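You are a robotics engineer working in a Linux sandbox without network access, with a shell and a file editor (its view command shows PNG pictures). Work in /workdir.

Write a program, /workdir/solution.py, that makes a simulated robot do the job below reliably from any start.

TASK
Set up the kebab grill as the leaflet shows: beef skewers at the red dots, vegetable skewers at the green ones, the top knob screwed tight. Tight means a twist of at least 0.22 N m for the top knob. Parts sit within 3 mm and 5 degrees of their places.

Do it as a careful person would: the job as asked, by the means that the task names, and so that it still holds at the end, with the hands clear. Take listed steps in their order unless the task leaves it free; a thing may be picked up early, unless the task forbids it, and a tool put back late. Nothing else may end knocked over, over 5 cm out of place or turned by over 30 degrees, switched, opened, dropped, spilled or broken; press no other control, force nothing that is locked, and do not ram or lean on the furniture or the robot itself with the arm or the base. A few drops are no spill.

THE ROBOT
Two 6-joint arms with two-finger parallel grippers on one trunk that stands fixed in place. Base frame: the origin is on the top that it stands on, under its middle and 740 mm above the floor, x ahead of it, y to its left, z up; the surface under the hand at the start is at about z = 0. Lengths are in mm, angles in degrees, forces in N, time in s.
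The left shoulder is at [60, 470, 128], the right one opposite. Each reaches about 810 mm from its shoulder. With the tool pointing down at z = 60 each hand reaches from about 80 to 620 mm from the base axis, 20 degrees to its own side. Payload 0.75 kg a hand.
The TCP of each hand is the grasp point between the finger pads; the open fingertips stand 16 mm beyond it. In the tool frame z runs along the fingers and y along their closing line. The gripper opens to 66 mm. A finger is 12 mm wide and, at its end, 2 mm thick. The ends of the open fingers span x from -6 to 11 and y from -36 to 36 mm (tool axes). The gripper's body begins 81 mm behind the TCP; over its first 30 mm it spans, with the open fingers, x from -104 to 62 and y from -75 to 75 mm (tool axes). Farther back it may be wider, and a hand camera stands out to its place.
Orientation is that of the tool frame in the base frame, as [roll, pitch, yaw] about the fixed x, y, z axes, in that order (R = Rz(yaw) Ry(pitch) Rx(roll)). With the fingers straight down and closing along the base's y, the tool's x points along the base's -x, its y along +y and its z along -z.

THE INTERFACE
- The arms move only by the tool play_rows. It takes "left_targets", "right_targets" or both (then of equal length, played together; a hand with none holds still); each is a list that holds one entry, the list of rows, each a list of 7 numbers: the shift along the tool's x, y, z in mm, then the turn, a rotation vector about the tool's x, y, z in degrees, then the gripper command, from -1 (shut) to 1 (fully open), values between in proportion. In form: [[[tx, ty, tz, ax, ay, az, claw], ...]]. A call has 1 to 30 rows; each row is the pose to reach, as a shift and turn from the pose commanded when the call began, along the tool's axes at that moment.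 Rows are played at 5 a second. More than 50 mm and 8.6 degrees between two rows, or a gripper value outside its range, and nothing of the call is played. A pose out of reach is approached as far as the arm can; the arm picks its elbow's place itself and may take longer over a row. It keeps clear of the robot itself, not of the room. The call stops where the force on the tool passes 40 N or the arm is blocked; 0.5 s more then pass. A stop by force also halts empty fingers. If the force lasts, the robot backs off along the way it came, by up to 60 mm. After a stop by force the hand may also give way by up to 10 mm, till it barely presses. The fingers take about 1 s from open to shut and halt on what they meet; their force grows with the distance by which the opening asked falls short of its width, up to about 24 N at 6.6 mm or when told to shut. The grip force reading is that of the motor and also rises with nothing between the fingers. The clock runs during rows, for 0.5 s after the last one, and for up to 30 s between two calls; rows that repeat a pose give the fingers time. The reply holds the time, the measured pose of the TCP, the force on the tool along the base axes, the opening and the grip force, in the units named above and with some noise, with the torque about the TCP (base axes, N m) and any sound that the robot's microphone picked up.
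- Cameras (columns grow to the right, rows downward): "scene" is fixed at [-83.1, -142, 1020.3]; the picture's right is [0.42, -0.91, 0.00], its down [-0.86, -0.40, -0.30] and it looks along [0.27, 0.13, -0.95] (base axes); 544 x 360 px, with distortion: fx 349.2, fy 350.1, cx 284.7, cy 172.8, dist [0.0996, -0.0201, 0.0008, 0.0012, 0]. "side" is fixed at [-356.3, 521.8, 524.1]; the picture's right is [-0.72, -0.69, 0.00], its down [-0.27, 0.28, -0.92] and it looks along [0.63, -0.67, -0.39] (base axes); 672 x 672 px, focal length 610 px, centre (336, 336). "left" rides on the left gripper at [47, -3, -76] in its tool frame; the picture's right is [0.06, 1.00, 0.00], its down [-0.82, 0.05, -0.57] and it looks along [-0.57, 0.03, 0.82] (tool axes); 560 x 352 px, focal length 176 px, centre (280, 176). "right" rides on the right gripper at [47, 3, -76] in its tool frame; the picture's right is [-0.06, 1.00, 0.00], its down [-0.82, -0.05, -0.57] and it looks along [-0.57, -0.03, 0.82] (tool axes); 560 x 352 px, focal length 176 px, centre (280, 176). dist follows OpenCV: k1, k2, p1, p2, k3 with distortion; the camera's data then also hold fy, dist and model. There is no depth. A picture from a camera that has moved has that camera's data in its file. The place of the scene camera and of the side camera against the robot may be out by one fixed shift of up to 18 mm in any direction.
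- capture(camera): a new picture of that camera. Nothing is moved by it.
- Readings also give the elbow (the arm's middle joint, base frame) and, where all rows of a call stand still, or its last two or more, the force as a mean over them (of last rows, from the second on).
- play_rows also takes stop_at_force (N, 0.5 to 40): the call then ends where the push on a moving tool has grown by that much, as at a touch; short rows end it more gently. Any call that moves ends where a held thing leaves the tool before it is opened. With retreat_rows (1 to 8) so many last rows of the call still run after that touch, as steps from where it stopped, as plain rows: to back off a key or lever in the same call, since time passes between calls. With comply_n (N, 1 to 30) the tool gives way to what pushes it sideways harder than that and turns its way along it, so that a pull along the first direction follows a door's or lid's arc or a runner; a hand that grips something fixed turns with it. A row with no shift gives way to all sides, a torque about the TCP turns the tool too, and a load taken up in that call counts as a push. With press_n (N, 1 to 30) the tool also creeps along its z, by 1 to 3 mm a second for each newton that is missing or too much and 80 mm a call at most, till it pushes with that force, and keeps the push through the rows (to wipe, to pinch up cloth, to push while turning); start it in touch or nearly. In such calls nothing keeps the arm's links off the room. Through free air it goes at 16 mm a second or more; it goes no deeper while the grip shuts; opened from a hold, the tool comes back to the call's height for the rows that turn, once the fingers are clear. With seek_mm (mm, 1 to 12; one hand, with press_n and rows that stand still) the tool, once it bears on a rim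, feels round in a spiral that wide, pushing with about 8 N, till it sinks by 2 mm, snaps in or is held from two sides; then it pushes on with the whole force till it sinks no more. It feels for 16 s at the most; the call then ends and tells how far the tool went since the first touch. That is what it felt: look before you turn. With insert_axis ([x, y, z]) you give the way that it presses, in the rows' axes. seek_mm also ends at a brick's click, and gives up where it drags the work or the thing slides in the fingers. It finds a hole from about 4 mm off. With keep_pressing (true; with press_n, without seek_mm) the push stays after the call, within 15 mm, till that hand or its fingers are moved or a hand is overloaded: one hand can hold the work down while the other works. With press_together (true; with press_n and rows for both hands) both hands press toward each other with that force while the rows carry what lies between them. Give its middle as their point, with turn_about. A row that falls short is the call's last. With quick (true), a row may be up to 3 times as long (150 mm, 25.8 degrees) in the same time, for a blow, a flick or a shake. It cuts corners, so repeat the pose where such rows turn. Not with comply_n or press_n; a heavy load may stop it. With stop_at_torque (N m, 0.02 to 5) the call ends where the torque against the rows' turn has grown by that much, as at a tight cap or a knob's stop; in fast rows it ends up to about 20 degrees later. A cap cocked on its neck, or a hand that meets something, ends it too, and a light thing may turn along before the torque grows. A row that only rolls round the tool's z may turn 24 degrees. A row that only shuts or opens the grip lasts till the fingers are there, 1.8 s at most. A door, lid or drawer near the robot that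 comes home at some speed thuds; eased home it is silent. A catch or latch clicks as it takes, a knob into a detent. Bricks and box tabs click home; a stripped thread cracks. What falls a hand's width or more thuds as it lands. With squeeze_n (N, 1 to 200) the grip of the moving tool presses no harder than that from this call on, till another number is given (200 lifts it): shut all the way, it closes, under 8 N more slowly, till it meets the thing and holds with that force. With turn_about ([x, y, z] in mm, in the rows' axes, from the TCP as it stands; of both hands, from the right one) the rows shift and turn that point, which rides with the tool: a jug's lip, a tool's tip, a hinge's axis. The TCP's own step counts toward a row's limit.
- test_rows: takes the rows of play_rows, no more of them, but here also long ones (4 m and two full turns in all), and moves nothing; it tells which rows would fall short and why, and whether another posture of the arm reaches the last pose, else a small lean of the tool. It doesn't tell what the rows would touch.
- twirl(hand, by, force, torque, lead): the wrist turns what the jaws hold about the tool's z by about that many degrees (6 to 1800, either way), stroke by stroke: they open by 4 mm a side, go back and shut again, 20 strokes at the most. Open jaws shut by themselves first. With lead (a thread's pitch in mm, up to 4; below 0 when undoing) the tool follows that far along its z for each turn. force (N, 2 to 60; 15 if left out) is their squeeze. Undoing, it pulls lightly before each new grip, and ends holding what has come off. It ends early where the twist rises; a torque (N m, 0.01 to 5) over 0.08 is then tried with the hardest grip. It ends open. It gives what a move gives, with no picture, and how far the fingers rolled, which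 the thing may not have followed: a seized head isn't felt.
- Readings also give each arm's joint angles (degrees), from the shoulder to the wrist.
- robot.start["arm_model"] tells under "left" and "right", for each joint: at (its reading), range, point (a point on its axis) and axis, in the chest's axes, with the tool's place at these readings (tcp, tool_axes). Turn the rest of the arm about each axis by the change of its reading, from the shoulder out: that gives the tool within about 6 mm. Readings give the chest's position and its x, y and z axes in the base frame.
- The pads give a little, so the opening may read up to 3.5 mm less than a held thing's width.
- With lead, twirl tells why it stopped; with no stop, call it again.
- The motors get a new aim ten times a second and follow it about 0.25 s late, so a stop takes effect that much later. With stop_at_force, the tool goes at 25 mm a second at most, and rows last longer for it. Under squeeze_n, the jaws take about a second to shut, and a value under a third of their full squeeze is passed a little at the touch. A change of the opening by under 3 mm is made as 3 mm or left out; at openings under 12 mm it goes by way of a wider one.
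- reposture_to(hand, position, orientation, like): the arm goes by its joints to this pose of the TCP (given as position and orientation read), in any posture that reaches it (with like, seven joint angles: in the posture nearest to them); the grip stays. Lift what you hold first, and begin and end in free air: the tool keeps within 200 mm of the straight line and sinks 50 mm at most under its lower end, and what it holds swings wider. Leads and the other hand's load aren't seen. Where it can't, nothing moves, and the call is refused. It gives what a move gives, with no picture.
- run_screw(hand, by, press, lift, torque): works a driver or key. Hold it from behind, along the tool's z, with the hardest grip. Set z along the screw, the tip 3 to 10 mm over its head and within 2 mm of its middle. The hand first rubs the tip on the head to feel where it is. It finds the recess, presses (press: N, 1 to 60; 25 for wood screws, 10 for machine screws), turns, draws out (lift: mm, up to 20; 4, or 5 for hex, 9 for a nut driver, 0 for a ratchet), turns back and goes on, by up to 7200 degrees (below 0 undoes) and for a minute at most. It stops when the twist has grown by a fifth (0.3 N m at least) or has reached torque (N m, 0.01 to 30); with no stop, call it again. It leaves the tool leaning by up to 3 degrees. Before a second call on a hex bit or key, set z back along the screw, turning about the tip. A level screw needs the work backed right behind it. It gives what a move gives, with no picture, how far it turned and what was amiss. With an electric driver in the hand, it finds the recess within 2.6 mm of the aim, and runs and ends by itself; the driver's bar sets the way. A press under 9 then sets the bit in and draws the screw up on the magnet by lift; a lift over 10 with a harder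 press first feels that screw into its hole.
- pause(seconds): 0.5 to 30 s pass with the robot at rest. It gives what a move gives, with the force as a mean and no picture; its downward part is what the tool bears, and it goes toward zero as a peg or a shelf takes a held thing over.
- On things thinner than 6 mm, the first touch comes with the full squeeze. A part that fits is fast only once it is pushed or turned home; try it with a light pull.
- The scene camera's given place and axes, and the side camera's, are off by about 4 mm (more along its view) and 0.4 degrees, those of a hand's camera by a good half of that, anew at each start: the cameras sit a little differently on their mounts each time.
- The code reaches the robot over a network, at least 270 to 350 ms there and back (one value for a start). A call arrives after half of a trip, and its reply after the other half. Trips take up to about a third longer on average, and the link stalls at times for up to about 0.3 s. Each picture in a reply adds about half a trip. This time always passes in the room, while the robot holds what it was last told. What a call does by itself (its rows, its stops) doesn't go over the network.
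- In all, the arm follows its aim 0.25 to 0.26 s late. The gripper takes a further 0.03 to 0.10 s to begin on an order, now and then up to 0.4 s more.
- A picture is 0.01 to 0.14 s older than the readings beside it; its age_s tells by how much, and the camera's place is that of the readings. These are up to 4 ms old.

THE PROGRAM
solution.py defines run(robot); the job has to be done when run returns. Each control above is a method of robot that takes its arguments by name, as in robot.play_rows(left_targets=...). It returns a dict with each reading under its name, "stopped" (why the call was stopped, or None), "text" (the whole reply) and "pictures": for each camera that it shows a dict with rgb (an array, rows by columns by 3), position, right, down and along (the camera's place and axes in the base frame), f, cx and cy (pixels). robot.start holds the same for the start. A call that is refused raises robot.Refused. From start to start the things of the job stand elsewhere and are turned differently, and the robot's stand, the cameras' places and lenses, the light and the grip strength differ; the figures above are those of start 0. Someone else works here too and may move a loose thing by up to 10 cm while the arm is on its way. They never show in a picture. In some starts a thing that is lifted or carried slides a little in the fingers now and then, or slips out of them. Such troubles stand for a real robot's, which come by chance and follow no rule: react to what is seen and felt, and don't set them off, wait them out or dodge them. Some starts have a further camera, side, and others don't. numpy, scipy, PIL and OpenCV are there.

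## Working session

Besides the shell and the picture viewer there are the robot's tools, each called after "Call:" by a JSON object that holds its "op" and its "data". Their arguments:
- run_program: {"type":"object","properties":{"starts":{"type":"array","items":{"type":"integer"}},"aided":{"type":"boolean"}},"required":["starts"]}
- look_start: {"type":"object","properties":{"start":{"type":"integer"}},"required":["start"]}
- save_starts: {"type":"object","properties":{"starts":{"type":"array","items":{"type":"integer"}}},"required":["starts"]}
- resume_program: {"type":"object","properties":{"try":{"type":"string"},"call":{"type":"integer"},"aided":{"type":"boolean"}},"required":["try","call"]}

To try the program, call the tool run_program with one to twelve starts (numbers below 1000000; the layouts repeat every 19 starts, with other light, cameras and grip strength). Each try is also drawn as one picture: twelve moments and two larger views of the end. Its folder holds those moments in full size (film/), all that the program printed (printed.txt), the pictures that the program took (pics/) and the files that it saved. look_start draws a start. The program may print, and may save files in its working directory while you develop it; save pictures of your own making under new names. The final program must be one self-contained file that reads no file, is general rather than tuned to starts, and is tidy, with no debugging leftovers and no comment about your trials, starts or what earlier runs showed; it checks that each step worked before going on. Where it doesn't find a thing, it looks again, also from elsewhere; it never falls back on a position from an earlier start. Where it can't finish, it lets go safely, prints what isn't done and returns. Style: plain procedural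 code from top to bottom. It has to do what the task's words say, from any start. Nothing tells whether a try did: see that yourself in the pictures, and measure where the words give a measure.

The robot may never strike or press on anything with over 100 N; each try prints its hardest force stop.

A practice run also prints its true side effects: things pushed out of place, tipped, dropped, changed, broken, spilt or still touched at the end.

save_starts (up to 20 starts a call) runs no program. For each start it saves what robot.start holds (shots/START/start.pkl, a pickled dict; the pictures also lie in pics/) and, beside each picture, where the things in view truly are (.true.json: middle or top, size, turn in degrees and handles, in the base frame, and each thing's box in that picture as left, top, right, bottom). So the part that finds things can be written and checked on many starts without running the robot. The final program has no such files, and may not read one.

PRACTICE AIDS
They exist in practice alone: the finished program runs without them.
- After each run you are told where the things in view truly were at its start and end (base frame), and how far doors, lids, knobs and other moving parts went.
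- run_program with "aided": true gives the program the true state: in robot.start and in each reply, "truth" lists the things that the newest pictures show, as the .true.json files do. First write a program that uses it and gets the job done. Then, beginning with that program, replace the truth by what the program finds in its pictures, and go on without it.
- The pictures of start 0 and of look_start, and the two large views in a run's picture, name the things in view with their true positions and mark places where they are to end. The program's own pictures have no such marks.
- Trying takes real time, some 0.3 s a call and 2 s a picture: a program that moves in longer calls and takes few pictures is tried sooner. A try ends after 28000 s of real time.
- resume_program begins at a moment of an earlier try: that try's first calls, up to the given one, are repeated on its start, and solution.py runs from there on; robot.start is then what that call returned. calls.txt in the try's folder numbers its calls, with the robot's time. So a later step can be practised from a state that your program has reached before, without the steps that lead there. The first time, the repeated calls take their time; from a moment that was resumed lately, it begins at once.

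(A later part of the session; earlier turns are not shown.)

Call:
{"op": "run_program", "data": {"starts": [1000,1001,1002,1003,1004,1005,1006,1007,1008,1009,1010,1011]}}

```text
start 1000: the program ran to its end; ended at 1390 s after 594 calls; force stops 0; side effects: none; picture: runs/021_start1000/film.png
truly, at the start (base frame, mm): kebab grill base middle [310.0, -10.0, 127.0], turned -90.0 degrees; heater collar middle [452.0, -262.0, 10.0], turned -44.0 degrees; heater guard middle [580.0, 194.0, 82.0], turned -126.0 degrees; drip cup middle [216.0, -212.0, 21.0], turned -111.0 degrees; beef skewer middle [221.0, 270.0, 107.0], turned -102.0 degrees; drip cup middle [327.0, -277.0, 21.0], turned 165.0 degrees; vegetable skewer middle [208.0, 209.0, 107.0], turned -102.0 degrees; drip cup middle [291.0, -171.0, 21.0], turned 1.0 degrees; beef skewer middle [269.0, 197.0, 107.0], turned -102.0 degrees; drip cup middle [42.0, -184.0, 21.0], turned -64.0 degrees; vegetable skewer middle [282.0, 257.0, 107.0], turned -102.0 degrees; drip cup middle [157.0, -81.0, 21.0], turned -154.0 degrees; beef skewer middle [342.0, 244.0, 107.0], turned -102.0 degrees; drip cup middle [225.0, -374.0, 21.0], turned 157.0 degrees; vegetable skewer middle [330.0, 184.0, 107.0], turned -102.0 degrees; top star middle [511.0, 77.0, 8.0], turned -89.0 degrees
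truly, at the end (base frame, mm): kebab grill base middle [310.0, -10.0, 127.0], turned -90.0 degrees; heater collar middle [310.0, -9.0, 55.0], turned 33.0 degrees; heater guard middle [310.0, -8.0, 139.0], turned 180.0 degrees; drip cup middle [370.0, -9.0, 66.0], turned 174.0 degrees; beef skewer middle [339.0, 43.0, 155.0], turned -22.0 degrees; drip cup middle [281.0, 42.0, 66.0], turned -58.0 degrees; vegetable skewer middle [279.0, 41.0, 155.0], turned -44.0 degrees; drip cup middle [280.0, -61.0, 66.0], turned -58.0 degrees; beef skewer middle [250.0, -12.0, 155.0], turned -143.0 degrees; drip cup middle [340.0, 43.0, 66.0], turned -103.0 degrees; vegetable skewer middle [370.0, -8.0, 155.0], turned -35.0 degrees; drip cup middle [250.0, -9.0, 66.0], turned -118.0 degrees; beef skewer middle [342.0, -61.0, 155.0], turned -42.0 degrees; drip cup middle [341.0, -62.0, 66.0], turned 114.0 degrees; vegetable skewer middle [281.0, -63.0, 155.0], turned 173.0 degrees; top star middle [310.0, -11.0, 230.0], turned -151.0 degrees
done
real 2943 cpu 95+2 MB 440

start 1001: the program ran to its end; ended at 1766 s after 729 calls; force stops 0; side effects: none; picture: runs/021_start1001/film.png
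truly, at the start (base frame, mm): kebab grill base middle [316.0, 28.0, 127.0], turned 180.0 degrees; heater collar middle [474.0, -73.0, 10.0], turned -4.0 degrees; heater guard middle [555.0, 60.0, 82.0], turned -125.0 degrees; drip cup middle [144.0, -208.0, 21.0], turned -122.0 degrees; beef skewer middle [204.0, 233.0, 107.0], turned -63.0 degrees; drip cup middle [163.0, -308.0, 21.0], turned 19.0 degrees; vegetable skewer middle [232.0, 178.0, 107.0], turned -63.0 degrees; drip cup middle [265.0, -193.0, 21.0], turned 104.0 degrees; beef skewer middle [287.0, 206.0, 107.0], turned -63.0 degrees; drip cup middle [102.0, -16.0, 21.0], turned 135.0 degrees; vegetable skewer middle [259.0, 261.0, 107.0], turned -63.0 degrees; drip cup middle [433.0, -236.0, 21.0], turned 154.0 degrees; beef skewer middle [315.0, 289.0, 107.0], turned -63.0 degrees; drip cup middle [250.0, -313.0, 21.0], turned -116.0 degrees; vegetable skewer middle [343.0, 234.0, 107.0], turned -63.0 degrees; top star middle [549.0, 226.0, 8.0], turned -5.0 degrees
truly, at the end (base frame, mm): kebab grill base middle [316.0, 28.0, 127.0], turned 180.0 degrees; heater collar middle [316.0, 29.0, 55.0], turned 53.0 degrees; heater guard middle [316.0, 30.0, 139.0], turned -155.0 degrees; drip cup middle [316.0, 88.0, 66.0], turned -168.0 degrees; beef skewer middle [266.0, -4.0, 155.0], turned -99.0 degrees; drip cup middle [264.0, -2.0, 66.0], turned 148.0 degrees; vegetable skewer middle [319.0, -33.0, 155.0], turned -76.0 degrees; drip cup middle [368.0, -2.0, 66.0], turned -28.0 degrees; beef skewer middle [314.0, 86.0, 155.0], turned -72.0 degrees; drip cup middle [368.0, 58.0, 66.0], turned -150.0 degrees; vegetable skewer middle [263.0, 56.0, 155.0], turned 11.0 degrees; drip cup middle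 [265.0, 58.0, 66.0], turned -89.0 degrees; beef skewer middle [371.0, -2.0, 155.0], turned 3.0 degrees; drip cup middle [316.0, -33.0, 66.0], turned 149.0 degrees; vegetable skewer middle [366.0, 57.0, 155.0], turned -65.0 degrees; top star middle [316.0, 27.0, 230.0], turned -119.0 degrees
Trying again: a move was stopped in row 8 (right hand): the held thing left the tool; the commanded pose is now the measured one
Trying again: a move was stopped in row 8 (left hand): the held thing left the tool; the commanded pose is now the measured one
done
real 3716 cpu 112+2 MB 439

start 1002: the program ran to its end; ended at 1742 s after 733 calls; force stops 0; side effects: none; picture: runs/021_start1002/film.png
truly, at the start (base frame, mm): kebab grill base middle [279.0, 21.0, 127.0], turned -103.0 degrees; heater collar middle [306.0, -158.0, 10.0], turned -9.0 degrees; heater guard middle [419.0, -174.0, 82.0], turned -44.0 degrees; drip cup middle [154.0, -267.0, 21.0], turned -20.0 degrees; beef skewer middle [243.0, 254.0, 107.0], turned -79.0 degrees; drip cup middle [273.0, -255.0, 21.0], turned -26.0 degrees; vegetable skewer middle [254.0, 193.0, 107.0], turned -79.0 degrees; drip cup middle [105.0, -78.0, 21.0], turned 68.0 degrees; beef skewer middle [315.0, 204.0, 107.0], turned -79.0 degrees; drip cup middle [319.0, -365.0, 21.0], turned 51.0 degrees; vegetable skewer middle [304.0, 265.0, 107.0], turned -79.0 degrees; drip cup middle [444.0, -262.0, 21.0], turned 30.0 degrees; beef skewer middle [365.0, 276.0, 107.0], turned -79.0 degrees; drip cup middle [460.0, -37.0, 21.0], turned 171.0 degrees; vegetable skewer middle [376.0, 215.0, 107.0], turned -79.0 degrees; top star middle [521.0, 170.0, 8.0], turned 106.0 degrees
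truly, at the end (base frame, mm): kebab grill base middle [279.0, 21.0, 127.0], turned -103.0 degrees; heater collar middle [279.0, 22.0, 55.0], turned -59.0 degrees; heater guard middle [278.0, 21.0, 139.0], turned -78.0 degrees; drip cup middle [297.0, -36.0, 66.0], turned -132.0 degrees; beef skewer middle [220.0, 33.0, 155.0], turned -108.0 degrees; drip cup middle [238.0, -22.0, 66.0], turned 108.0 degrees; vegetable skewer middle [338.0, 10.0, 155.0], turned -35.0 degrees; drip cup middle [320.0, 66.0, 66.0], turned 103.0 degrees; beef skewer middle [298.0, -36.0, 155.0], turned -72.0 degrees; drip cup middle [337.0, 9.0, 66.0], turned -14.0 degrees; vegetable skewer middle [260.0, 77.0, 155.0], turned -97.0 degrees; drip cup middle [221.0, 35.0, 66.0], turned 166.0 degrees; beef skewer middle [317.0, 65.0, 155.0], turned -75.0 degrees; drip cup middle [261.0, 79.0, 66.0], turned -169.0 degrees; vegetable skewer middle [239.0, -24.0, 155.0], turned -100.0 degrees; top star middle [279.0, 21.0, 230.0], turned 76.0 degrees
Trying again: the collar isn't where it was
Trying again: a guard is still to be found
Trying again: the cup isn't where it was
Trying again: a move was stopped in row 16 (left hand): the held thing left the tool; the commanded pose is now the measured one
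done
real 3466 cpu 142+2 MB 439

start 1003: the program ran to its end; ended at 1542 s after 621 calls; force stops 0; side effects: none; picture: runs/021_start1003/film.png
truly, at the start (base frame, mm): kebab grill base middle [232.0, 80.0, 127.0], turned 173.0 degrees; heater collar middle [396.0, -236.0, 10.0], turned -35.0 degrees; heater guard middle [437.0, 33.0, 82.0], turned 0.0 degrees; drip cup middle [153.0, -137.0, 21.0], turned -99.0 degrees; beef skewer middle [128.0, 337.0, 107.0], turned -85.0 degrees; drip cup middle [43.0, -109.0, 21.0], turned -107.0 degrees; vegetable skewer middle [134.0, 275.0, 107.0], turned -85.0 degrees; drip cup middle [127.0, -249.0, 21.0], turned -18.0 degrees; beef skewer middle [195.0, 281.0, 107.0], turned -85.0 degrees; drip cup middle [237.0, -319.0, 21.0], turned 115.0 degrees; vegetable skewer middle [190.0, 342.0, 107.0], turned -85.0 degrees; drip cup middle [269.0, -82.0, 21.0], turned 9.0 degrees; beef skewer middle [252.0, 348.0, 107.0], turned -85.0 degrees; drip cup middle [212.0, -217.0, 21.0], turned -170.0 degrees; vegetable skewer middle [257.0, 286.0, 107.0], turned -85.0 degrees; top star middle [487.0, 263.0, 8.0], turned -70.0 degrees
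truly, at the end (base frame, mm): kebab grill base middle [232.0, 80.0, 127.0], turned 173.0 degrees; heater collar middle [233.0, 80.0, 55.0], turned 84.0 degrees; heater guard middle [234.0, 80.0, 139.0], turned -7.0 degrees; drip cup middle [240.0, 140.0, 66.0], turned -177.0 degrees; beef skewer middle [282.0, 43.0, 155.0], turned -50.0 degrees; drip cup middle [225.0, 20.0, 66.0], turned -157.0 degrees; vegetable skewer middle [286.0, 103.0, 155.0], turned -49.0 degrees; drip cup middle [280.0, 44.0, 66.0], turned -124.0 degrees; beef skewer middle [178.0, 54.0, 155.0], turned -73.0 degrees; drip cup middle [288.0, 104.0, 66.0], turned 43.0 degrees; vegetable skewer middle [185.0, 113.0, 155.0], turned -135.0 degrees; drip cup middle [177.0, 56.0, 66.0], turned 23.0 degrees; beef skewer middle [239.0, 137.0, 155.0], turned -102.0 degrees; drip cup middle [184.0, 115.0, 66.0], turned -19.0 degrees; vegetable skewer middle [227.0, 19.0, 155.0], turned -170.0 degrees; top star middle [233.0, 79.0, 230.0], turned -128.0 degrees
done
real 3296 cpu 101+2 MB 440

start 1004: the program ran to its end; ended at 1524 s after 646 calls; force stops 0; side effects: none; picture: runs/021_start1004/film.png
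truly, at the start (base frame, mm): kebab grill base middle [296.0, 19.0, 127.0], turned -97.0 degrees; heater collar middle [408.0, -173.0, 10.0], turned -93.0 degrees; heater guard middle [468.0, -7.0, 82.0], turned -88.0 degrees; drip cup middle [296.0, -159.0, 21.0], turned -130.0 degrees; beef skewer middle [199.0, 250.0, 107.0], turned -95.0 degrees; drip cup middle [180.0, -186.0, 21.0], turned 146.0 degrees; vegetable skewer middle [194.0, 188.0, 107.0], turned -95.0 degrees; drip cup middle [258.0, -284.0, 21.0], turned -45.0 degrees; beef skewer middle [255.0, 182.0, 107.0], turned -95.0 degrees; drip cup middle [165.0, -365.0, 21.0], turned 68.0 degrees; vegetable skewer middle [261.0, 244.0, 107.0], turned -95.0 degrees; drip cup middle [353.0, -264.0, 21.0], turned -105.0 degrees; beef skewer middle [323.0, 239.0, 107.0], turned -95.0 degrees; drip cup middle [342.0, -365.0, 21.0], turned 18.0 degrees; vegetable skewer middle [317.0, 177.0, 107.0], turned -95.0 degrees; top star middle [519.0, 143.0, 8.0], turned -27.0 degrees
truly, at the end (base frame, mm): kebab grill base middle [296.0, 19.0, 127.0], turned -97.0 degrees; heater collar middle [296.0, 19.0, 55.0], turned -140.0 degrees; heater guard middle [295.0, 18.0, 139.0], turned -84.0 degrees; drip cup middle [260.0, -28.0, 66.0], turned 113.0 degrees; beef skewer middle [329.0, 69.0, 155.0], turned 153.0 degrees; drip cup middle [331.0, 67.0, 66.0], turned 69.0 degrees; vegetable skewer middle [270.0, 76.0, 155.0], turned -126.0 degrees; drip cup middle [355.0, 12.0, 66.0], turned -136.0 degrees; beef skewer middle [235.0, 24.0, 155.0], turned -25.0 degrees; drip cup middle [319.0, -36.0, 66.0], turned -19.0 degrees; vegetable skewer middle [355.0, 15.0, 155.0], turned -41.0 degrees; drip cup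 middle [236.0, 26.0, 66.0], turned -8.0 degrees; beef skewer middle [321.0, -35.0, 155.0], turned -27.0 degrees; drip cup middle [272.0, 75.0, 66.0], turned 171.0 degrees; vegetable skewer middle [261.0, -30.0, 155.0], turned -21.0 degrees; top star middle [295.0, 20.0, 230.0], turned -37.0 degrees
Trying again: the knob isn't where it was
done
real 3376 cpu 104+2 MB 439

start 1005: the program ran to its end; ended at 1754 s after 758 calls; force stops 0; side effects: none; picture: runs/021_start1005/film.png
truly, at the start (base frame, mm): kebab grill base middle [295.0, -14.0, 127.0], turned -100.0 degrees; heater collar middle [432.0, -214.0, 10.0], turned -71.0 degrees; heater guard middle [468.0, 5.0, 82.0], turned -79.0 degrees; drip cup middle [240.0, -204.0, 21.0], turned -86.0 degrees; beef skewer middle [205.0, 231.0, 107.0], turned -85.0 degrees; drip cup middle [443.0, -365.0, 21.0], turned -71.0 degrees; vegetable skewer middle [210.0, 169.0, 107.0], turned -85.0 degrees; drip cup middle [346.0, -344.0, 21.0], turned -14.0 degrees; beef skewer middle [272.0, 174.0, 107.0], turned -85.0 degrees; drip cup middle [342.0, -240.0, 21.0], turned -164.0 degrees; vegetable skewer middle [267.0, 236.0, 107.0], turned -85.0 degrees; drip cup middle [219.0, -313.0, 21.0], turned -26.0 degrees; beef skewer middle [329.0, 241.0, 107.0], turned -85.0 degrees; drip cup middle [113.0, -207.0, 21.0], turned -178.0 degrees; vegetable skewer middle [334.0, 179.0, 107.0], turned -85.0 degrees; top star middle [527.0, 205.0, 8.0], turned 10.0 degrees
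truly, at the end (base frame, mm): kebab grill base middle [295.0, -14.0, 127.0], turned -100.0 degrees; heater collar middle [295.0, -15.0, 55.0], turned -43.0 degrees; heater guard middle [295.0, -16.0, 139.0], turned -76.0 degrees; drip cup middle [316.0, -70.0, 66.0], turned 172.0 degrees; beef skewer middle [332.0, 33.0, 155.0], turned -90.0 degrees; drip cup middle [236.0, -3.0, 66.0], turned -9.0 degrees; vegetable skewer middle [354.0, -22.0, 155.0], turned -163.0 degrees; drip cup middle [274.0, 43.0, 66.0], turned 130.0 degrees; beef skewer middle [238.0, -4.0, 155.0], turned -99.0 degrees; drip cup middle [257.0, -61.0, 66.0], turned -6.0 degrees; vegetable skewer middle [273.0, 41.0, 155.0], turned -126.0 degrees; drip cup middle [354.0, -25.0, 66.0], turned -128.0 degrees; beef skewer middle [317.0, -71.0, 155.0], turned -33.0 degrees; drip cup middle [334.0, 32.0, 66.0], turned 113.0 degrees; vegetable skewer middle [258.0, -59.0, 155.0], turned -24.0 degrees; top star middle [295.0, -14.0, 230.0], turned -41.0 degrees
done
real 3648 cpu 107+2 MB 439

start 1006: the program ran to its end; ended at 1501 s after 641 calls; force stops 0; side effects: none; picture: runs/021_start1006/film.png
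truly, at the start (base frame, mm): kebab grill base middle [234.0, 17.0, 127.0], turned 39.0 degrees; heater collar middle [430.0, -221.0, 10.0], turned 43.0 degrees; heater guard middle [462.0, 0.0, 82.0], turned -171.0 degrees; drip cup middle [244.0, -201.0, 21.0], turned 104.0 degrees; beef skewer middle [235.0, 292.0, 107.0], turned -92.0 degrees; drip cup middle [96.0, -224.0, 21.0], turned -84.0 degrees; vegetable skewer middle [233.0, 230.0, 107.0], turned -92.0 degrees; drip cup middle [349.0, -180.0, 21.0], turned -90.0 degrees; beef skewer middle [295.0, 227.0, 107.0], turned -92.0 degrees; drip cup middle [383.0, -328.0, 21.0], turned 166.0 degrees; vegetable skewer middle [297.0, 289.0, 107.0], turned -92.0 degrees; drip cup middle [469.0, -390.0, 21.0], turned -151.0 degrees; beef skewer middle [359.0, 287.0, 107.0], turned -92.0 degrees; drip cup middle [222.0, -381.0, 21.0], turned 93.0 degrees; vegetable skewer middle [357.0, 225.0, 107.0], turned -92.0 degrees; top star middle [477.0, 129.0, 8.0], turned -8.0 degrees
truly, at the end (base frame, mm): kebab grill base middle [234.0, 17.0, 127.0], turned 39.0 degrees; heater collar middle [235.0, 17.0, 55.0], turned 104.0 degrees; heater guard middle [234.0, 16.0, 139.0], turned -168.0 degrees; drip cup middle [293.0, 27.0, 66.0], turned 12.0 degrees; beef skewer middle [254.0, 72.0, 155.0], turned -64.0 degrees; drip cup middle [255.0, 73.0, 66.0], turned -128.0 degrees; vegetable skewer middle [195.0, 62.0, 155.0], turned -40.0 degrees; drip cup middle [212.0, -38.0, 66.0], turned 67.0 degrees; beef skewer middle [176.0, 7.0, 155.0], turned -177.0 degrees; drip cup middle [197.0, 63.0, 66.0], turned -42.0 degrees; vegetable skewer middle [291.0, 27.0, 155.0], turned -89.0 degrees; drip cup middle [272.0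, -29.0, 66.0], turned -103.0 degrees; beef skewer middle [273.0, -32.0, 155.0], turned 128.0 degrees; drip cup middle [175.0, 8.0, 66.0], turned -94.0 degrees; vegetable skewer middle [212.0, -41.0, 155.0], turned 180.0 degrees; top star middle [234.0, 16.0, 230.0], turned -22.0 degrees
done
real 3230 cpu 100+2 MB 439

start 1007: the program ran to its end; ended at 1742 s after 732 calls; force stops 0; side effects: none; picture: runs/021_start1007/film.png
truly, at the start (base frame, mm): kebab grill base middle [310.0, -8.0, 127.0], turned -89.0 degrees; heater collar middle [470.0, -193.0, 10.0], turned -79.0 degrees; heater guard middle [482.0, 81.0, 82.0], turned 88.0 degrees; drip cup middle [156.0, -282.0, 21.0], turned -40.0 degrees; beef skewer middle [181.0, 241.0, 107.0], turned -70.0 degrees; drip cup middle [235.0, -370.0, 21.0], turned 145.0 degrees; vegetable skewer middle [202.0, 182.0, 107.0], turned -70.0 degrees; drip cup middle [408.0, -336.0, 21.0], turned -175.0 degrees; beef skewer middle [261.0, 203.0, 107.0], turned -70.0 degrees; drip cup middle [245.0, -218.0, 21.0], turned 139.0 degrees; vegetable skewer middle [240.0, 262.0, 107.0], turned -70.0 degrees; drip cup middle [331.0, -214.0, 21.0], turned -30.0 degrees; beef skewer middle [298.0, 283.0, 107.0], turned -70.0 degrees; drip cup middle [143.0, -20.0, 21.0], turned -140.0 degrees; vegetable skewer middle [319.0, 225.0, 107.0], turned -70.0 degrees; top star middle [478.0, 203.0, 8.0], turned 101.0 degrees
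truly, at the end (base frame, mm): kebab grill base middle [314.0, -72.0, 127.0], turned -88.0 degrees; heater collar middle [315.0, -72.0, 55.0], turned -64.0 degrees; heater guard middle [314.0, -72.0, 139.0], turned 86.0 degrees; drip cup middle [286.0, -126.0, 66.0], turned -153.0 degrees; beef skewer middle [340.0, -18.0, 155.0], turned -120.0 degrees; drip cup middle [254.0, -73.0, 66.0], turned -111.0 degrees; vegetable skewer middle [289.0, -125.0, 155.0], turned -82.0 degrees; drip cup middle [283.0, -21.0, 66.0], turned -59.0 degrees; beef skewer middle [348.0, -121.0, 155.0], turned -96.0 degrees; drip cup middle [375.0, -71.0, 66.0], turned 152.0 degrees; vegetable skewer middle [281.0, -23.0, 155.0], turned -138.0 degrees; drip cup middle [345.0, -124.0, 66.0], turned -58.0 degrees; beef skewer middle [256.0, -76.0, 155.0], turned -32.0 degrees; drip cup middle [342.0, -19.0, 66.0], turned -114.0 degrees; vegetable skewer middle [374.0, -68.0, 155.0], turned -21.0 degrees; top star middle [315.0, -71.0, 230.0], turned 33.0 degrees
Trying again: a move was stopped in row 8 (right hand): the held thing left the tool; the commanded pose is now the measured one
done
real 3660 cpu 100+2 MB 473

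start 1008: the program ran to its end; ended at 1455 s after 607 calls; force stops 0; side effects: none; picture: runs/021_start1008/film.png
truly, at the start (base frame, mm): kebab grill base middle [229.0, 104.0, 127.0], turned -93.0 degrees; heater collar middle [413.0, -183.0, 10.0], turned -82.0 degrees; heater guard middle [293.0, -71.0, 82.0], turned -75.0 degrees; drip cup middle [211.0, -90.0, 21.0], turned -132.0 degrees; beef skewer middle [208.0, 348.0, 107.0], turned -93.0 degrees; drip cup middle [88.0, -83.0, 21.0], turned 6.0 degrees; vegetable skewer middle [205.0, 286.0, 107.0], turned -93.0 degrees; drip cup middle [109.0, -185.0, 21.0], turned -110.0 degrees; beef skewer middle [267.0, 283.0, 107.0], turned -93.0 degrees; drip cup middle [190.0, -270.0, 21.0], turned -146.0 degrees; vegetable skewer middle [270.0, 345.0, 107.0], turned -93.0 degrees; drip cup middle [299.0, -152.0, 21.0], turned 64.0 degrees; beef skewer middle [332.0, 342.0, 107.0], turned -93.0 degrees; drip cup middle [300.0, -263.0, 21.0], turned -70.0 degrees; vegetable skewer middle [328.0, 280.0, 107.0], turned -93.0 degrees; top star middle [495.0, 260.0, 8.0], turned 78.0 degrees
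truly, at the end (base frame, mm): kebab grill base middle [229.0, 104.0, 127.0], turned -93.0 degrees; heater collar middle [230.0, 104.0, 55.0], turned -98.0 degrees; heater guard middle [230.0, 105.0, 139.0], turned -78.0 degrees; drip cup middle [201.0, 157.0, 66.0], turned -118.0 degrees; beef skewer middle [258.0, 51.0, 155.0], turned -160.0 degrees; drip cup middle [262.0, 154.0, 66.0], turned -2.0 degrees; vegetable skewer middle [197.0, 52.0, 155.0], turned -122.0 degrees; drip cup middle [289.0, 102.0, 66.0], turned 175.0 degrees; beef skewer middle [168.0, 106.0, 155.0], turned -143.0 degrees; drip cup middle [196.0, 53.0, 66.0], turned 27.0 degrees; vegetable skewer middle [199.0, 156.0, 155.0], turned -157.0 degrees; drip cup middle [256.0, 50.0, 66.0], turned -5.0 degrees; beef skewer middle [260.0, 155.0, 155.0], turned -101.0 degrees; drip cup middle [169.0, 108.0, 66.0], turned 94.0 degrees; vegetable skewer middle [289.0, 103.0, 155.0], turned 158.0 degrees; top star middle [229.0, 103.0, 230.0], turned 26.0 degrees
done
real 3049 cpu 96+2 MB 439

start 1009: the program ran to its end; ended at 1464 s after 584 calls; force stops 0; side effects: none; picture: runs/021_start1009/film.png
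truly, at the start (base frame, mm): kebab grill base middle [240.0, 50.0, 127.0], turned 177.0 degrees; heater collar middle [397.0, -118.0, 10.0], turned 152.0 degrees; heater guard middle [450.0, 252.0, 82.0], turned -84.0 degrees; drip cup middle [332.0, -242.0, 21.0], turned 104.0 degrees; beef skewer middle [258.0, 266.0, 107.0], turned -89.0 degrees; drip cup middle [63.0, -281.0, 21.0], turned 78.0 degrees; vegetable skewer middle [259.0, 204.0, 107.0], turned -89.0 degrees; drip cup middle [234.0, -179.0, 21.0], turned -29.0 degrees; beef skewer middle [321.0, 205.0, 107.0], turned -89.0 degrees; drip cup middle [168.0, -285.0, 21.0], turned -28.0 degrees; vegetable skewer middle [320.0, 267.0, 107.0], turned -89.0 degrees; drip cup middle [418.0, -316.0, 21.0], turned -21.0 degrees; beef skewer middle [382.0, 267.0, 107.0], turned -89.0 degrees; drip cup middle [265.0, -367.0, 21.0], turned 57.0 degrees; vegetable skewer middle [383.0, 205.0, 107.0], turned -89.0 degrees; top star middle [522.0, 121.0, 8.0], turned -96.0 degrees
truly, at the end (base frame, mm): kebab grill base middle [240.0, 50.0, 127.0], turned 177.0 degrees; heater collar middle [241.0, 50.0, 55.0], turned 143.0 degrees; heater guard middle [242.0, 51.0, 139.0], turned -43.0 degrees; drip cup middle [190.0, 84.0, 66.0], turned -119.0 degrees; beef skewer middle [188.0, 22.0, 155.0], turned -111.0 degrees; drip cup middle [290.0, 17.0, 66.0], turned -54.0 degrees; vegetable skewer middle [192.0, 82.0, 155.0], turned -30.0 degrees; drip cup middle [243.0, 110.0, 66.0], turned 5.0 degrees; beef skewer middle [293.0, 17.0, 155.0], turned -114.0 degrees; drip cup middle [294.0, 77.0, 66.0], turned -132.0 degrees; vegetable skewer middle [294.0, 78.0, 155.0], turned -92.0 degrees; drip cup middle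 [186.0, 23.0, 66.0], turned 146.0 degrees; beef skewer middle [244.0, 112.0, 155.0], turned -100.0 degrees; drip cup middle [236.0, -10.0, 66.0], turned -26.0 degrees; vegetable skewer middle [239.0, -10.0, 155.0], turned -140.0 degrees; top star middle [241.0, 50.0, 230.0], turned -125.0 degrees
done
real 3141 cpu 89+2 MB 439

start 1010: the program ran to its end; ended at 1434 s after 616 calls; force stops 0; side effects: none; picture: runs/021_start1010/film.png
truly, at the start (base frame, mm): kebab grill base middle [318.0, 8.0, 127.0], turned -85.0 degrees; heater collar middle [478.0, -206.0, 10.0], turned 13.0 degrees; heater guard middle [482.0, -19.0, 82.0], turned -56.0 degrees; drip cup middle [111.0, -77.0, 21.0], turned -13.0 degrees; beef skewer middle [279.0, 244.0, 107.0], turned -78.0 degrees; drip cup middle [245.0, -186.0, 21.0], turned 157.0 degrees; vegetable skewer middle [292.0, 184.0, 107.0], turned -78.0 degrees; drip cup middle [117.0, -224.0, 21.0], turned 157.0 degrees; beef skewer middle [353.0, 197.0, 107.0], turned -78.0 degrees; drip cup middle [272.0, -323.0, 21.0], turned -37.0 degrees; vegetable skewer middle [339.0, 258.0, 107.0], turned -78.0 degrees; drip cup middle [383.0, -167.0, 21.0], turned -105.0 degrees; beef skewer middle [400.0, 271.0, 107.0], turned -78.0 degrees; drip cup middle [399.0, -361.0, 21.0], turned 105.0 degrees; vegetable skewer middle [413.0, 211.0, 107.0], turned -78.0 degrees; top star middle [581.0, 139.0, 8.0], turned 177.0 degrees
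truly, at the end (base frame, mm): kebab grill base middle [318.0, 8.0, 127.0], turned -85.0 degrees; heater collar middle [317.0, 9.0, 55.0], turned 59.0 degrees; heater guard middle [317.0, 9.0, 139.0], turned -53.0 degrees; drip cup middle [342.0, 63.0, 66.0], turned 6.0 degrees; beef skewer middle [340.0, 63.0, 155.0], turned -89.0 degrees; drip cup middle [377.0, 13.0, 66.0], turned 105.0 degrees; vegetable skewer middle [294.0, -47.0, 155.0], turned -79.0 degrees; drip cup middle [292.0, -46.0, 66.0], turned -50.0 degrees; beef skewer middle [258.0, 1.0, 155.0], turned -84.0 degrees; drip cup middle [283.0, 58.0, 66.0], turned 98.0 degrees; vegetable skewer middle [379.0, 15.0, 155.0], turned -27.0 degrees; drip cup middle [352.0, -41.0, 66.0], turned -116.0 degrees; beef skewer middle [354.0, -40.0, 155.0], turned -19.0 degrees; drip cup middle [258.0, 4.0, 66.0], turned -116.0 degrees; vegetable skewer middle [281.0, 56.0, 155.0], turned -101.0 degrees; top star middle [317.0, 8.0, 230.0], turned 155.0 degrees
done
real 3007 cpu 96+2 MB 438

start 1011: the program ran to its end; ended at 1483 s after 608 calls; force stops 0; side effects: none; picture: runs/021_start1011/film.png
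truly, at the start (base frame, mm): kebab grill base middle [270.0, 69.0, 127.0], turned -168.0 degrees; heater collar middle [428.0, -203.0, 10.0], turned -94.0 degrees; heater guard middle [188.0, -128.0, 82.0], turned -88.0 degrees; drip cup middle [211.0, -194.0, 21.0], turned 173.0 degrees; beef skewer middle [207.0, 339.0, 107.0], turned -109.0 degrees; drip cup middle [324.0, -112.0, 21.0], turned -78.0 degrees; vegetable skewer middle [187.0, 280.0, 107.0], turned -109.0 degrees; drip cup middle [381.0, -314.0, 21.0], turned 174.0 degrees; beef skewer middle [246.0, 260.0, 107.0], turned -109.0 degrees; drip cup middle [263.0, -325.0, 21.0], turned 105.0 degrees; vegetable skewer middle [266.0, 319.0, 107.0], turned -109.0 degrees; drip cup middle [155.0, -325.0, 21.0], turned 77.0 degrees; beef skewer middle [325.0, 299.0, 107.0], turned -109.0 degrees; drip cup middle [304.0, -189.0, 21.0], turned -83.0 degrees; vegetable skewer middle [305.0, 240.0, 107.0], turned -109.0 degrees; top star middle [541.0, 252.0, 8.0], turned -63.0 degrees
truly, at the end (base frame, mm): kebab grill base middle [270.0, 69.0, 127.0], turned -168.0 degrees; heater collar middle [270.0, 70.0, 55.0], turned -3.0 degrees; heater guard middle [270.0, 71.0, 139.0], turned -71.0 degrees; drip cup middle [314.0, 110.0, 66.0], turned 93.0 degrees; beef skewer middle [329.0, 51.0, 155.0], turned 162.0 degrees; drip cup middle [257.0, 128.0, 66.0], turned -80.0 degrees; vegetable skewer middle [313.0, 109.0, 155.0], turned -89.0 degrees; drip cup middle [225.0, 30.0, 66.0], turned -16.0 degrees; beef skewer middle [227.0, 28.0, 155.0], turned -177.0 degrees; drip cup middle [327.0, 52.0, 66.0], turned 31.0 degrees; vegetable skewer middle [212.0, 86.0, 155.0], turned -47.0 degrees; drip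 cup middle [212.0, 88.0, 66.0], turned -148.0 degrees; beef skewer middle [256.0, 127.0, 155.0], turned -136.0 degrees; drip cup middle [283.0, 10.0, 66.0], turned 169.0 degrees; vegetable skewer middle [285.0, 10.0, 155.0], turned -151.0 degrees; top star middle [271.0, 69.0, 230.0], turned -109.0 degrees
done
real 3169 cpu 95+2 MB 439
```

```bash
cd /workdir; ls runs/021_start1007 runs/021_start1007/film; cat runs/021_start1007/printed.txt | cut -c1-200; grep -n "FIND BASE\|BASE AT\|TROUBLE" runs/021_*/log.txt | cut -c1-170; grep -n -B8 -A6 "FIND BASE" runs/021_start1007/log.txt | cut -c1-150
```

```text
runs/021_start1007:
calls.txt
film
film.png
log.txt
out.pkl
pics
printed.txt
solution.py

runs/021_start1007/film:
00_0s.png
01_41s.png
02_107s.png
03_185s.png
04_271s.png
05_421s.png
06_647s.png
07_772s.png
08_955s.png
09_1178s.png
10_1615s.png
11_1742s.png
Trying again: a move was stopped in row 8 (right hand): the held thing left the tool; the commanded pose is now the measured one
done
real 3660 cpu 100+2 MB 473
runs/021_start1001/log.txt:46:88 268s p23 BASE AT [316.4  26.1  -0.4] 29.38
runs/021_start1001/log.txt:128:201 526s p41 TROUBLE a move was stopped in row 8 (right hand): the held thing left the tool; the commanded pose is now the measured one
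runs/021_start1001/log.txt:345:533 1221s p104 TROUBLE a move was stopped in row 8 (left hand): the held thing left the tool; the commanded pose is now the measured one
runs/021_start1002/log.txt:32:65 215s p25 TROUBLE the collar isn't where it was
runs/021_start1002/log.txt:61:97 285s p31 TROUBLE a guard is still to be found
runs/021_start1002/log.txt:65:103 304s p32 BASE AT [274.2  23.4  -0.4] -12.80
runs/021_start1002/log.txt:100:149 419s p39 TROUBLE the cup isn't where it was
runs/021_start1002/log.txt:270:413 978s p87 TROUBLE a move was stopped in row 16 (left hand): the held thing left the tool; the commanded pose is now the measured one
runs/021_start1004/log.txt:355:526 1171s p107 TROUBLE the knob isn't where it was
runs/021_start1007/log.txt:188:270 681s p52 TROUBLE a move was stopped in row 8 (right hand): the held thing left the tool; the commanded pose is now the measured one
```

View /workdir/runs/021_start1007/film.png

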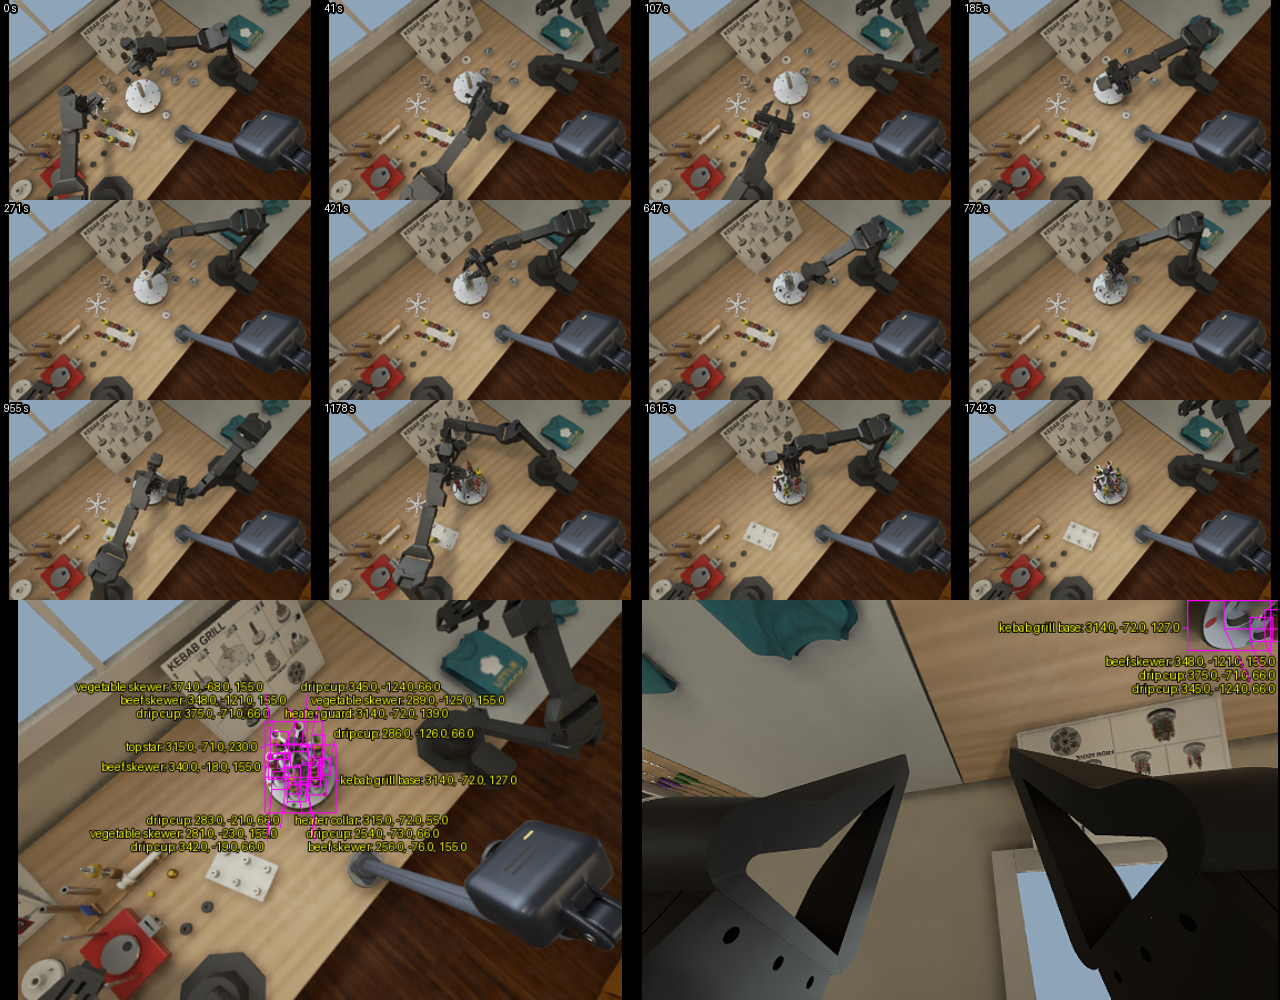

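```bash
cd /workdir && head -12 runs/021_start1007/log.txt | cut -c1-150; echo; sed -n 14,75p runs/021_start1002/log.txt | grep -v "  at \|peer\|note" | cut -c1-220; sed -n 96,106p runs/021_start1002/log.txt | cut -c1-200; echo; sed -n 36,50p runs/021_start1001/log.txt | cut -c1-150
```

```text
7 12s p1 keys ['stopped', 'text', 'taken', 'pictures']
9 19s p2 sight left 59.11
13 35s p3 sight left 25.87
16 46s p4 sight left 7.54
18 52s p5 sight left 1.35
21 63s p6 sight left 4.31
24 76s p7 sight left 2.36
26 80s p8 sight left 1.65
31 93s p11 sight left 13.53
34 102s p12 sight left 8.99
36 107s p13 sight left 2.04
40 122s p14 sight left 0.46

45 155s p15 sight right 0.74
47 159s p16 sight right 0.60
49 166s p17 misfit [0.7 0.9 0.7 0.7 0.6 1.1 0.6 0.7 0.6 1.9 0.8 1.2 1.2 1.1]
52 190s p19 doubt guard 0.52 0.56 [ 412.9 -170.7   -0.4]
54 193s p20 doubt guard 0.49 0.26 [ 313.6 -345.8   -0.4]
56 196s p21 doubt guard 0.43 0.36 [ 426.3 -260.7   -0.4]
58 200s p22 doubt guard 0.42 0.23 [ 538.  -338.1   -0.4]
60 205s p23 doubt cup 0.70 0.71 [ 315.  -363.3   -0.3]
60 205s p23 survey be309,206 be361,277 be238,258 ve300,268 ve371,216 ve248,197 st514,172 co301,-156 cu99,-75 cu149,-264 cu267,-252 cu454,-35 cu440,-260 cu314,-363 kn488,-167
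60 205s p23 CHECKPOINT survey
60 205s p23 MOUNT collar 1 None right 6.80 46.00 over [ 43.6  47.3  68.9  17.5 106.5  22. ]
63 213s p24 locate collar 1 0.94 [-1.4 -1.2  0.3]
65 215s p25 locate collar 1 0.00 [0. 0. 0.]
65 215s p25 TROUBLE the collar isn't where it was
65 215s p25 CHECKPOINT trouble
67 220s p26 LOOK FOR collar 1 [ 300.  -157.5    0. ] [((237, -152), 0.77), ((392, -142), 0.56), ((385, -92), 0.44)]
69 226s p27 scan [ 237.5 -152.5    0. ] 0.77 [ 238.7 -148.7   -0.3] 0.00
69 226s p27 MOUNT collar 1 None right 6.97 46.00 over [44.2 35.5 92.  30.1 89.2 33.6]
72 237s p28 locate collar 1 0.92 [-0.3 -0.1  0. ]
74 239s p29 locate collar 1 0.89 [-0.5  0.3  0.3]
78 246s p29 shut [-0.2 -0.4 -0.6] 52.50 33.40
79 248s p29 bring True 6.81 [ 50.3  34.6  39.6  46.8  98.8 103.5]
81 253s p30 hold collar 0.92 [0.3 0.2 0.5] [-0.1 -0.1 -0. ]
81 253s p30 base 0.79 58 [ 0.5  0.   0.  -0. ]
97 285s p31 LEFT collar 1 0.68 [-0.1  0.1  0.8] -0.00
97 285s p31 base 0.74 137 [-0.5  0.   0.2 -0. ]
97 285s p31 CHECKPOINT step
97 285s p31 TROUBLE a guard is still to be found
97 285s p31 CHECKPOINT trouble
103 304s p32 base 0.93 169 [ 0.8  0.5  0.7 -0.1]
103 304s p32 BASE AT [274.2  23.4  -0.4] -12.80
105 310s p33 LOOK FOR guard 1 [280.8   0.3   0. ] [((360, -97), 0.56), ((397, 15), 0.25), ((500, -45), 0.09)]
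107 314s p34 scan [360.  -97.5   0. ] 0.71 [ 349.9 -139.8   23.1] 90.69
107 314s p34 MOUNT guard 1 None right 17.73 60.00 over [ 43.4  15.3 116.7  32.4  25.  -54.5]
110 325s p35 locate guard 1 0.62 [0.9 1.2 0.3]
112 328s p36 locate guard 1 0.64 [-0.2 -0.4  0.2]
115 334s p36 shut [-0.6  0.5 -0.9] 43.70 32.50
116 336s p36 bring True 21.45 [ 57.    7.3  62.2  30.6  58.6 146.4]
119 349s p37 hold guard 0.69 [ 0.3 -0.1 -0.1] [ 0.2  0.5 -0. ]
145 402s p38 base 0.67 103 [0.2 0.6 0.3 0.4]
145 402s p38 CHECKPOINT step
145 402s p38 MOUNT cup 4 1 left 20.42 33.00 over [ -48.4   44.4   64.6  -17.7   41.2 -148.1]
149 419s p39 locate cup 4 0.38 [6.1 2.2 0. ]
149 419s p39 TROUBLE the cup isn't where it was
149 419s p39 CHECKPOINT trouble
153 430s p40 LOOK FOR cup 4 [454.2 -35.7   0. ] [((470, -40), 0.73), ((512, -60), 0.12), ((505, -7), 0.09)]
155 438s p40 peer right 1.00 203.21 [-0.4 -0.3  0.9] 0.64
156 438s p41 scan [470. -40.   0.] 0.68 [477.9 -35.4  -0.4] 0.00
156 438s p41 MOUNT cup 1 1 left 16.56 25.00 over [-77.   49.3  52.7 -24.4  84.6 -73.2]
160 463s p42 locate cup 1 0.97 [-0.8  1.1 -0. ]

78 248s p21   at 78.50 [-0.2 -1.3 78.5] [ 0.5 -1.1  1.7]
79 251s p21   at 57.12 [ 0.2 -1.7 56.9] [-1.5  0.1  2.6]
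80 253s p21   at 35.75 [ 0.1 -1.8 35.2] [ 0.6 -0.4  0.6]
81 256s p21   at 14.38 [ 0.  -1.1 14. ] [ 1.3 -0.9  0.4]
82 258s p21   at -7.00 [ 0.1 -1.   2.1] [-1.3 -8.6  8.9]
83 259s p21   at 0.00 [-0.  -1.2  2.9] [-0.7  0.5 -0.4]
86 263s p22 LEFT collar 1 0.75 [ 0.6 -0.7  1.2] -0.00
86 263s p22 base 0.39 178 [-0.1 -0.1  0.1 -0. ]
87 268s p22 peer right 1.00 365.62 [ 0.4 -0.6  0.7] 1.00
88 268s p23 base 0.74 202 [-0.7 -0.3 -0.5 -0.1]
88 268s p23 BASE AT [316.4  26.1  -0.4] 29.38
90 276s p23 CHECKPOINT step
90 276s p23 MOUNT guard 1 None left 22.70 50.00 over [-48.5  35.2  65.6  42.5  44.8 119.9]
94 287s p24 locate guard 1 0.65 [ 3.5  0.9 -0.1]
96 290s p25 locate guard 1 0.63 [-2.8  1.4 -0.2]
```

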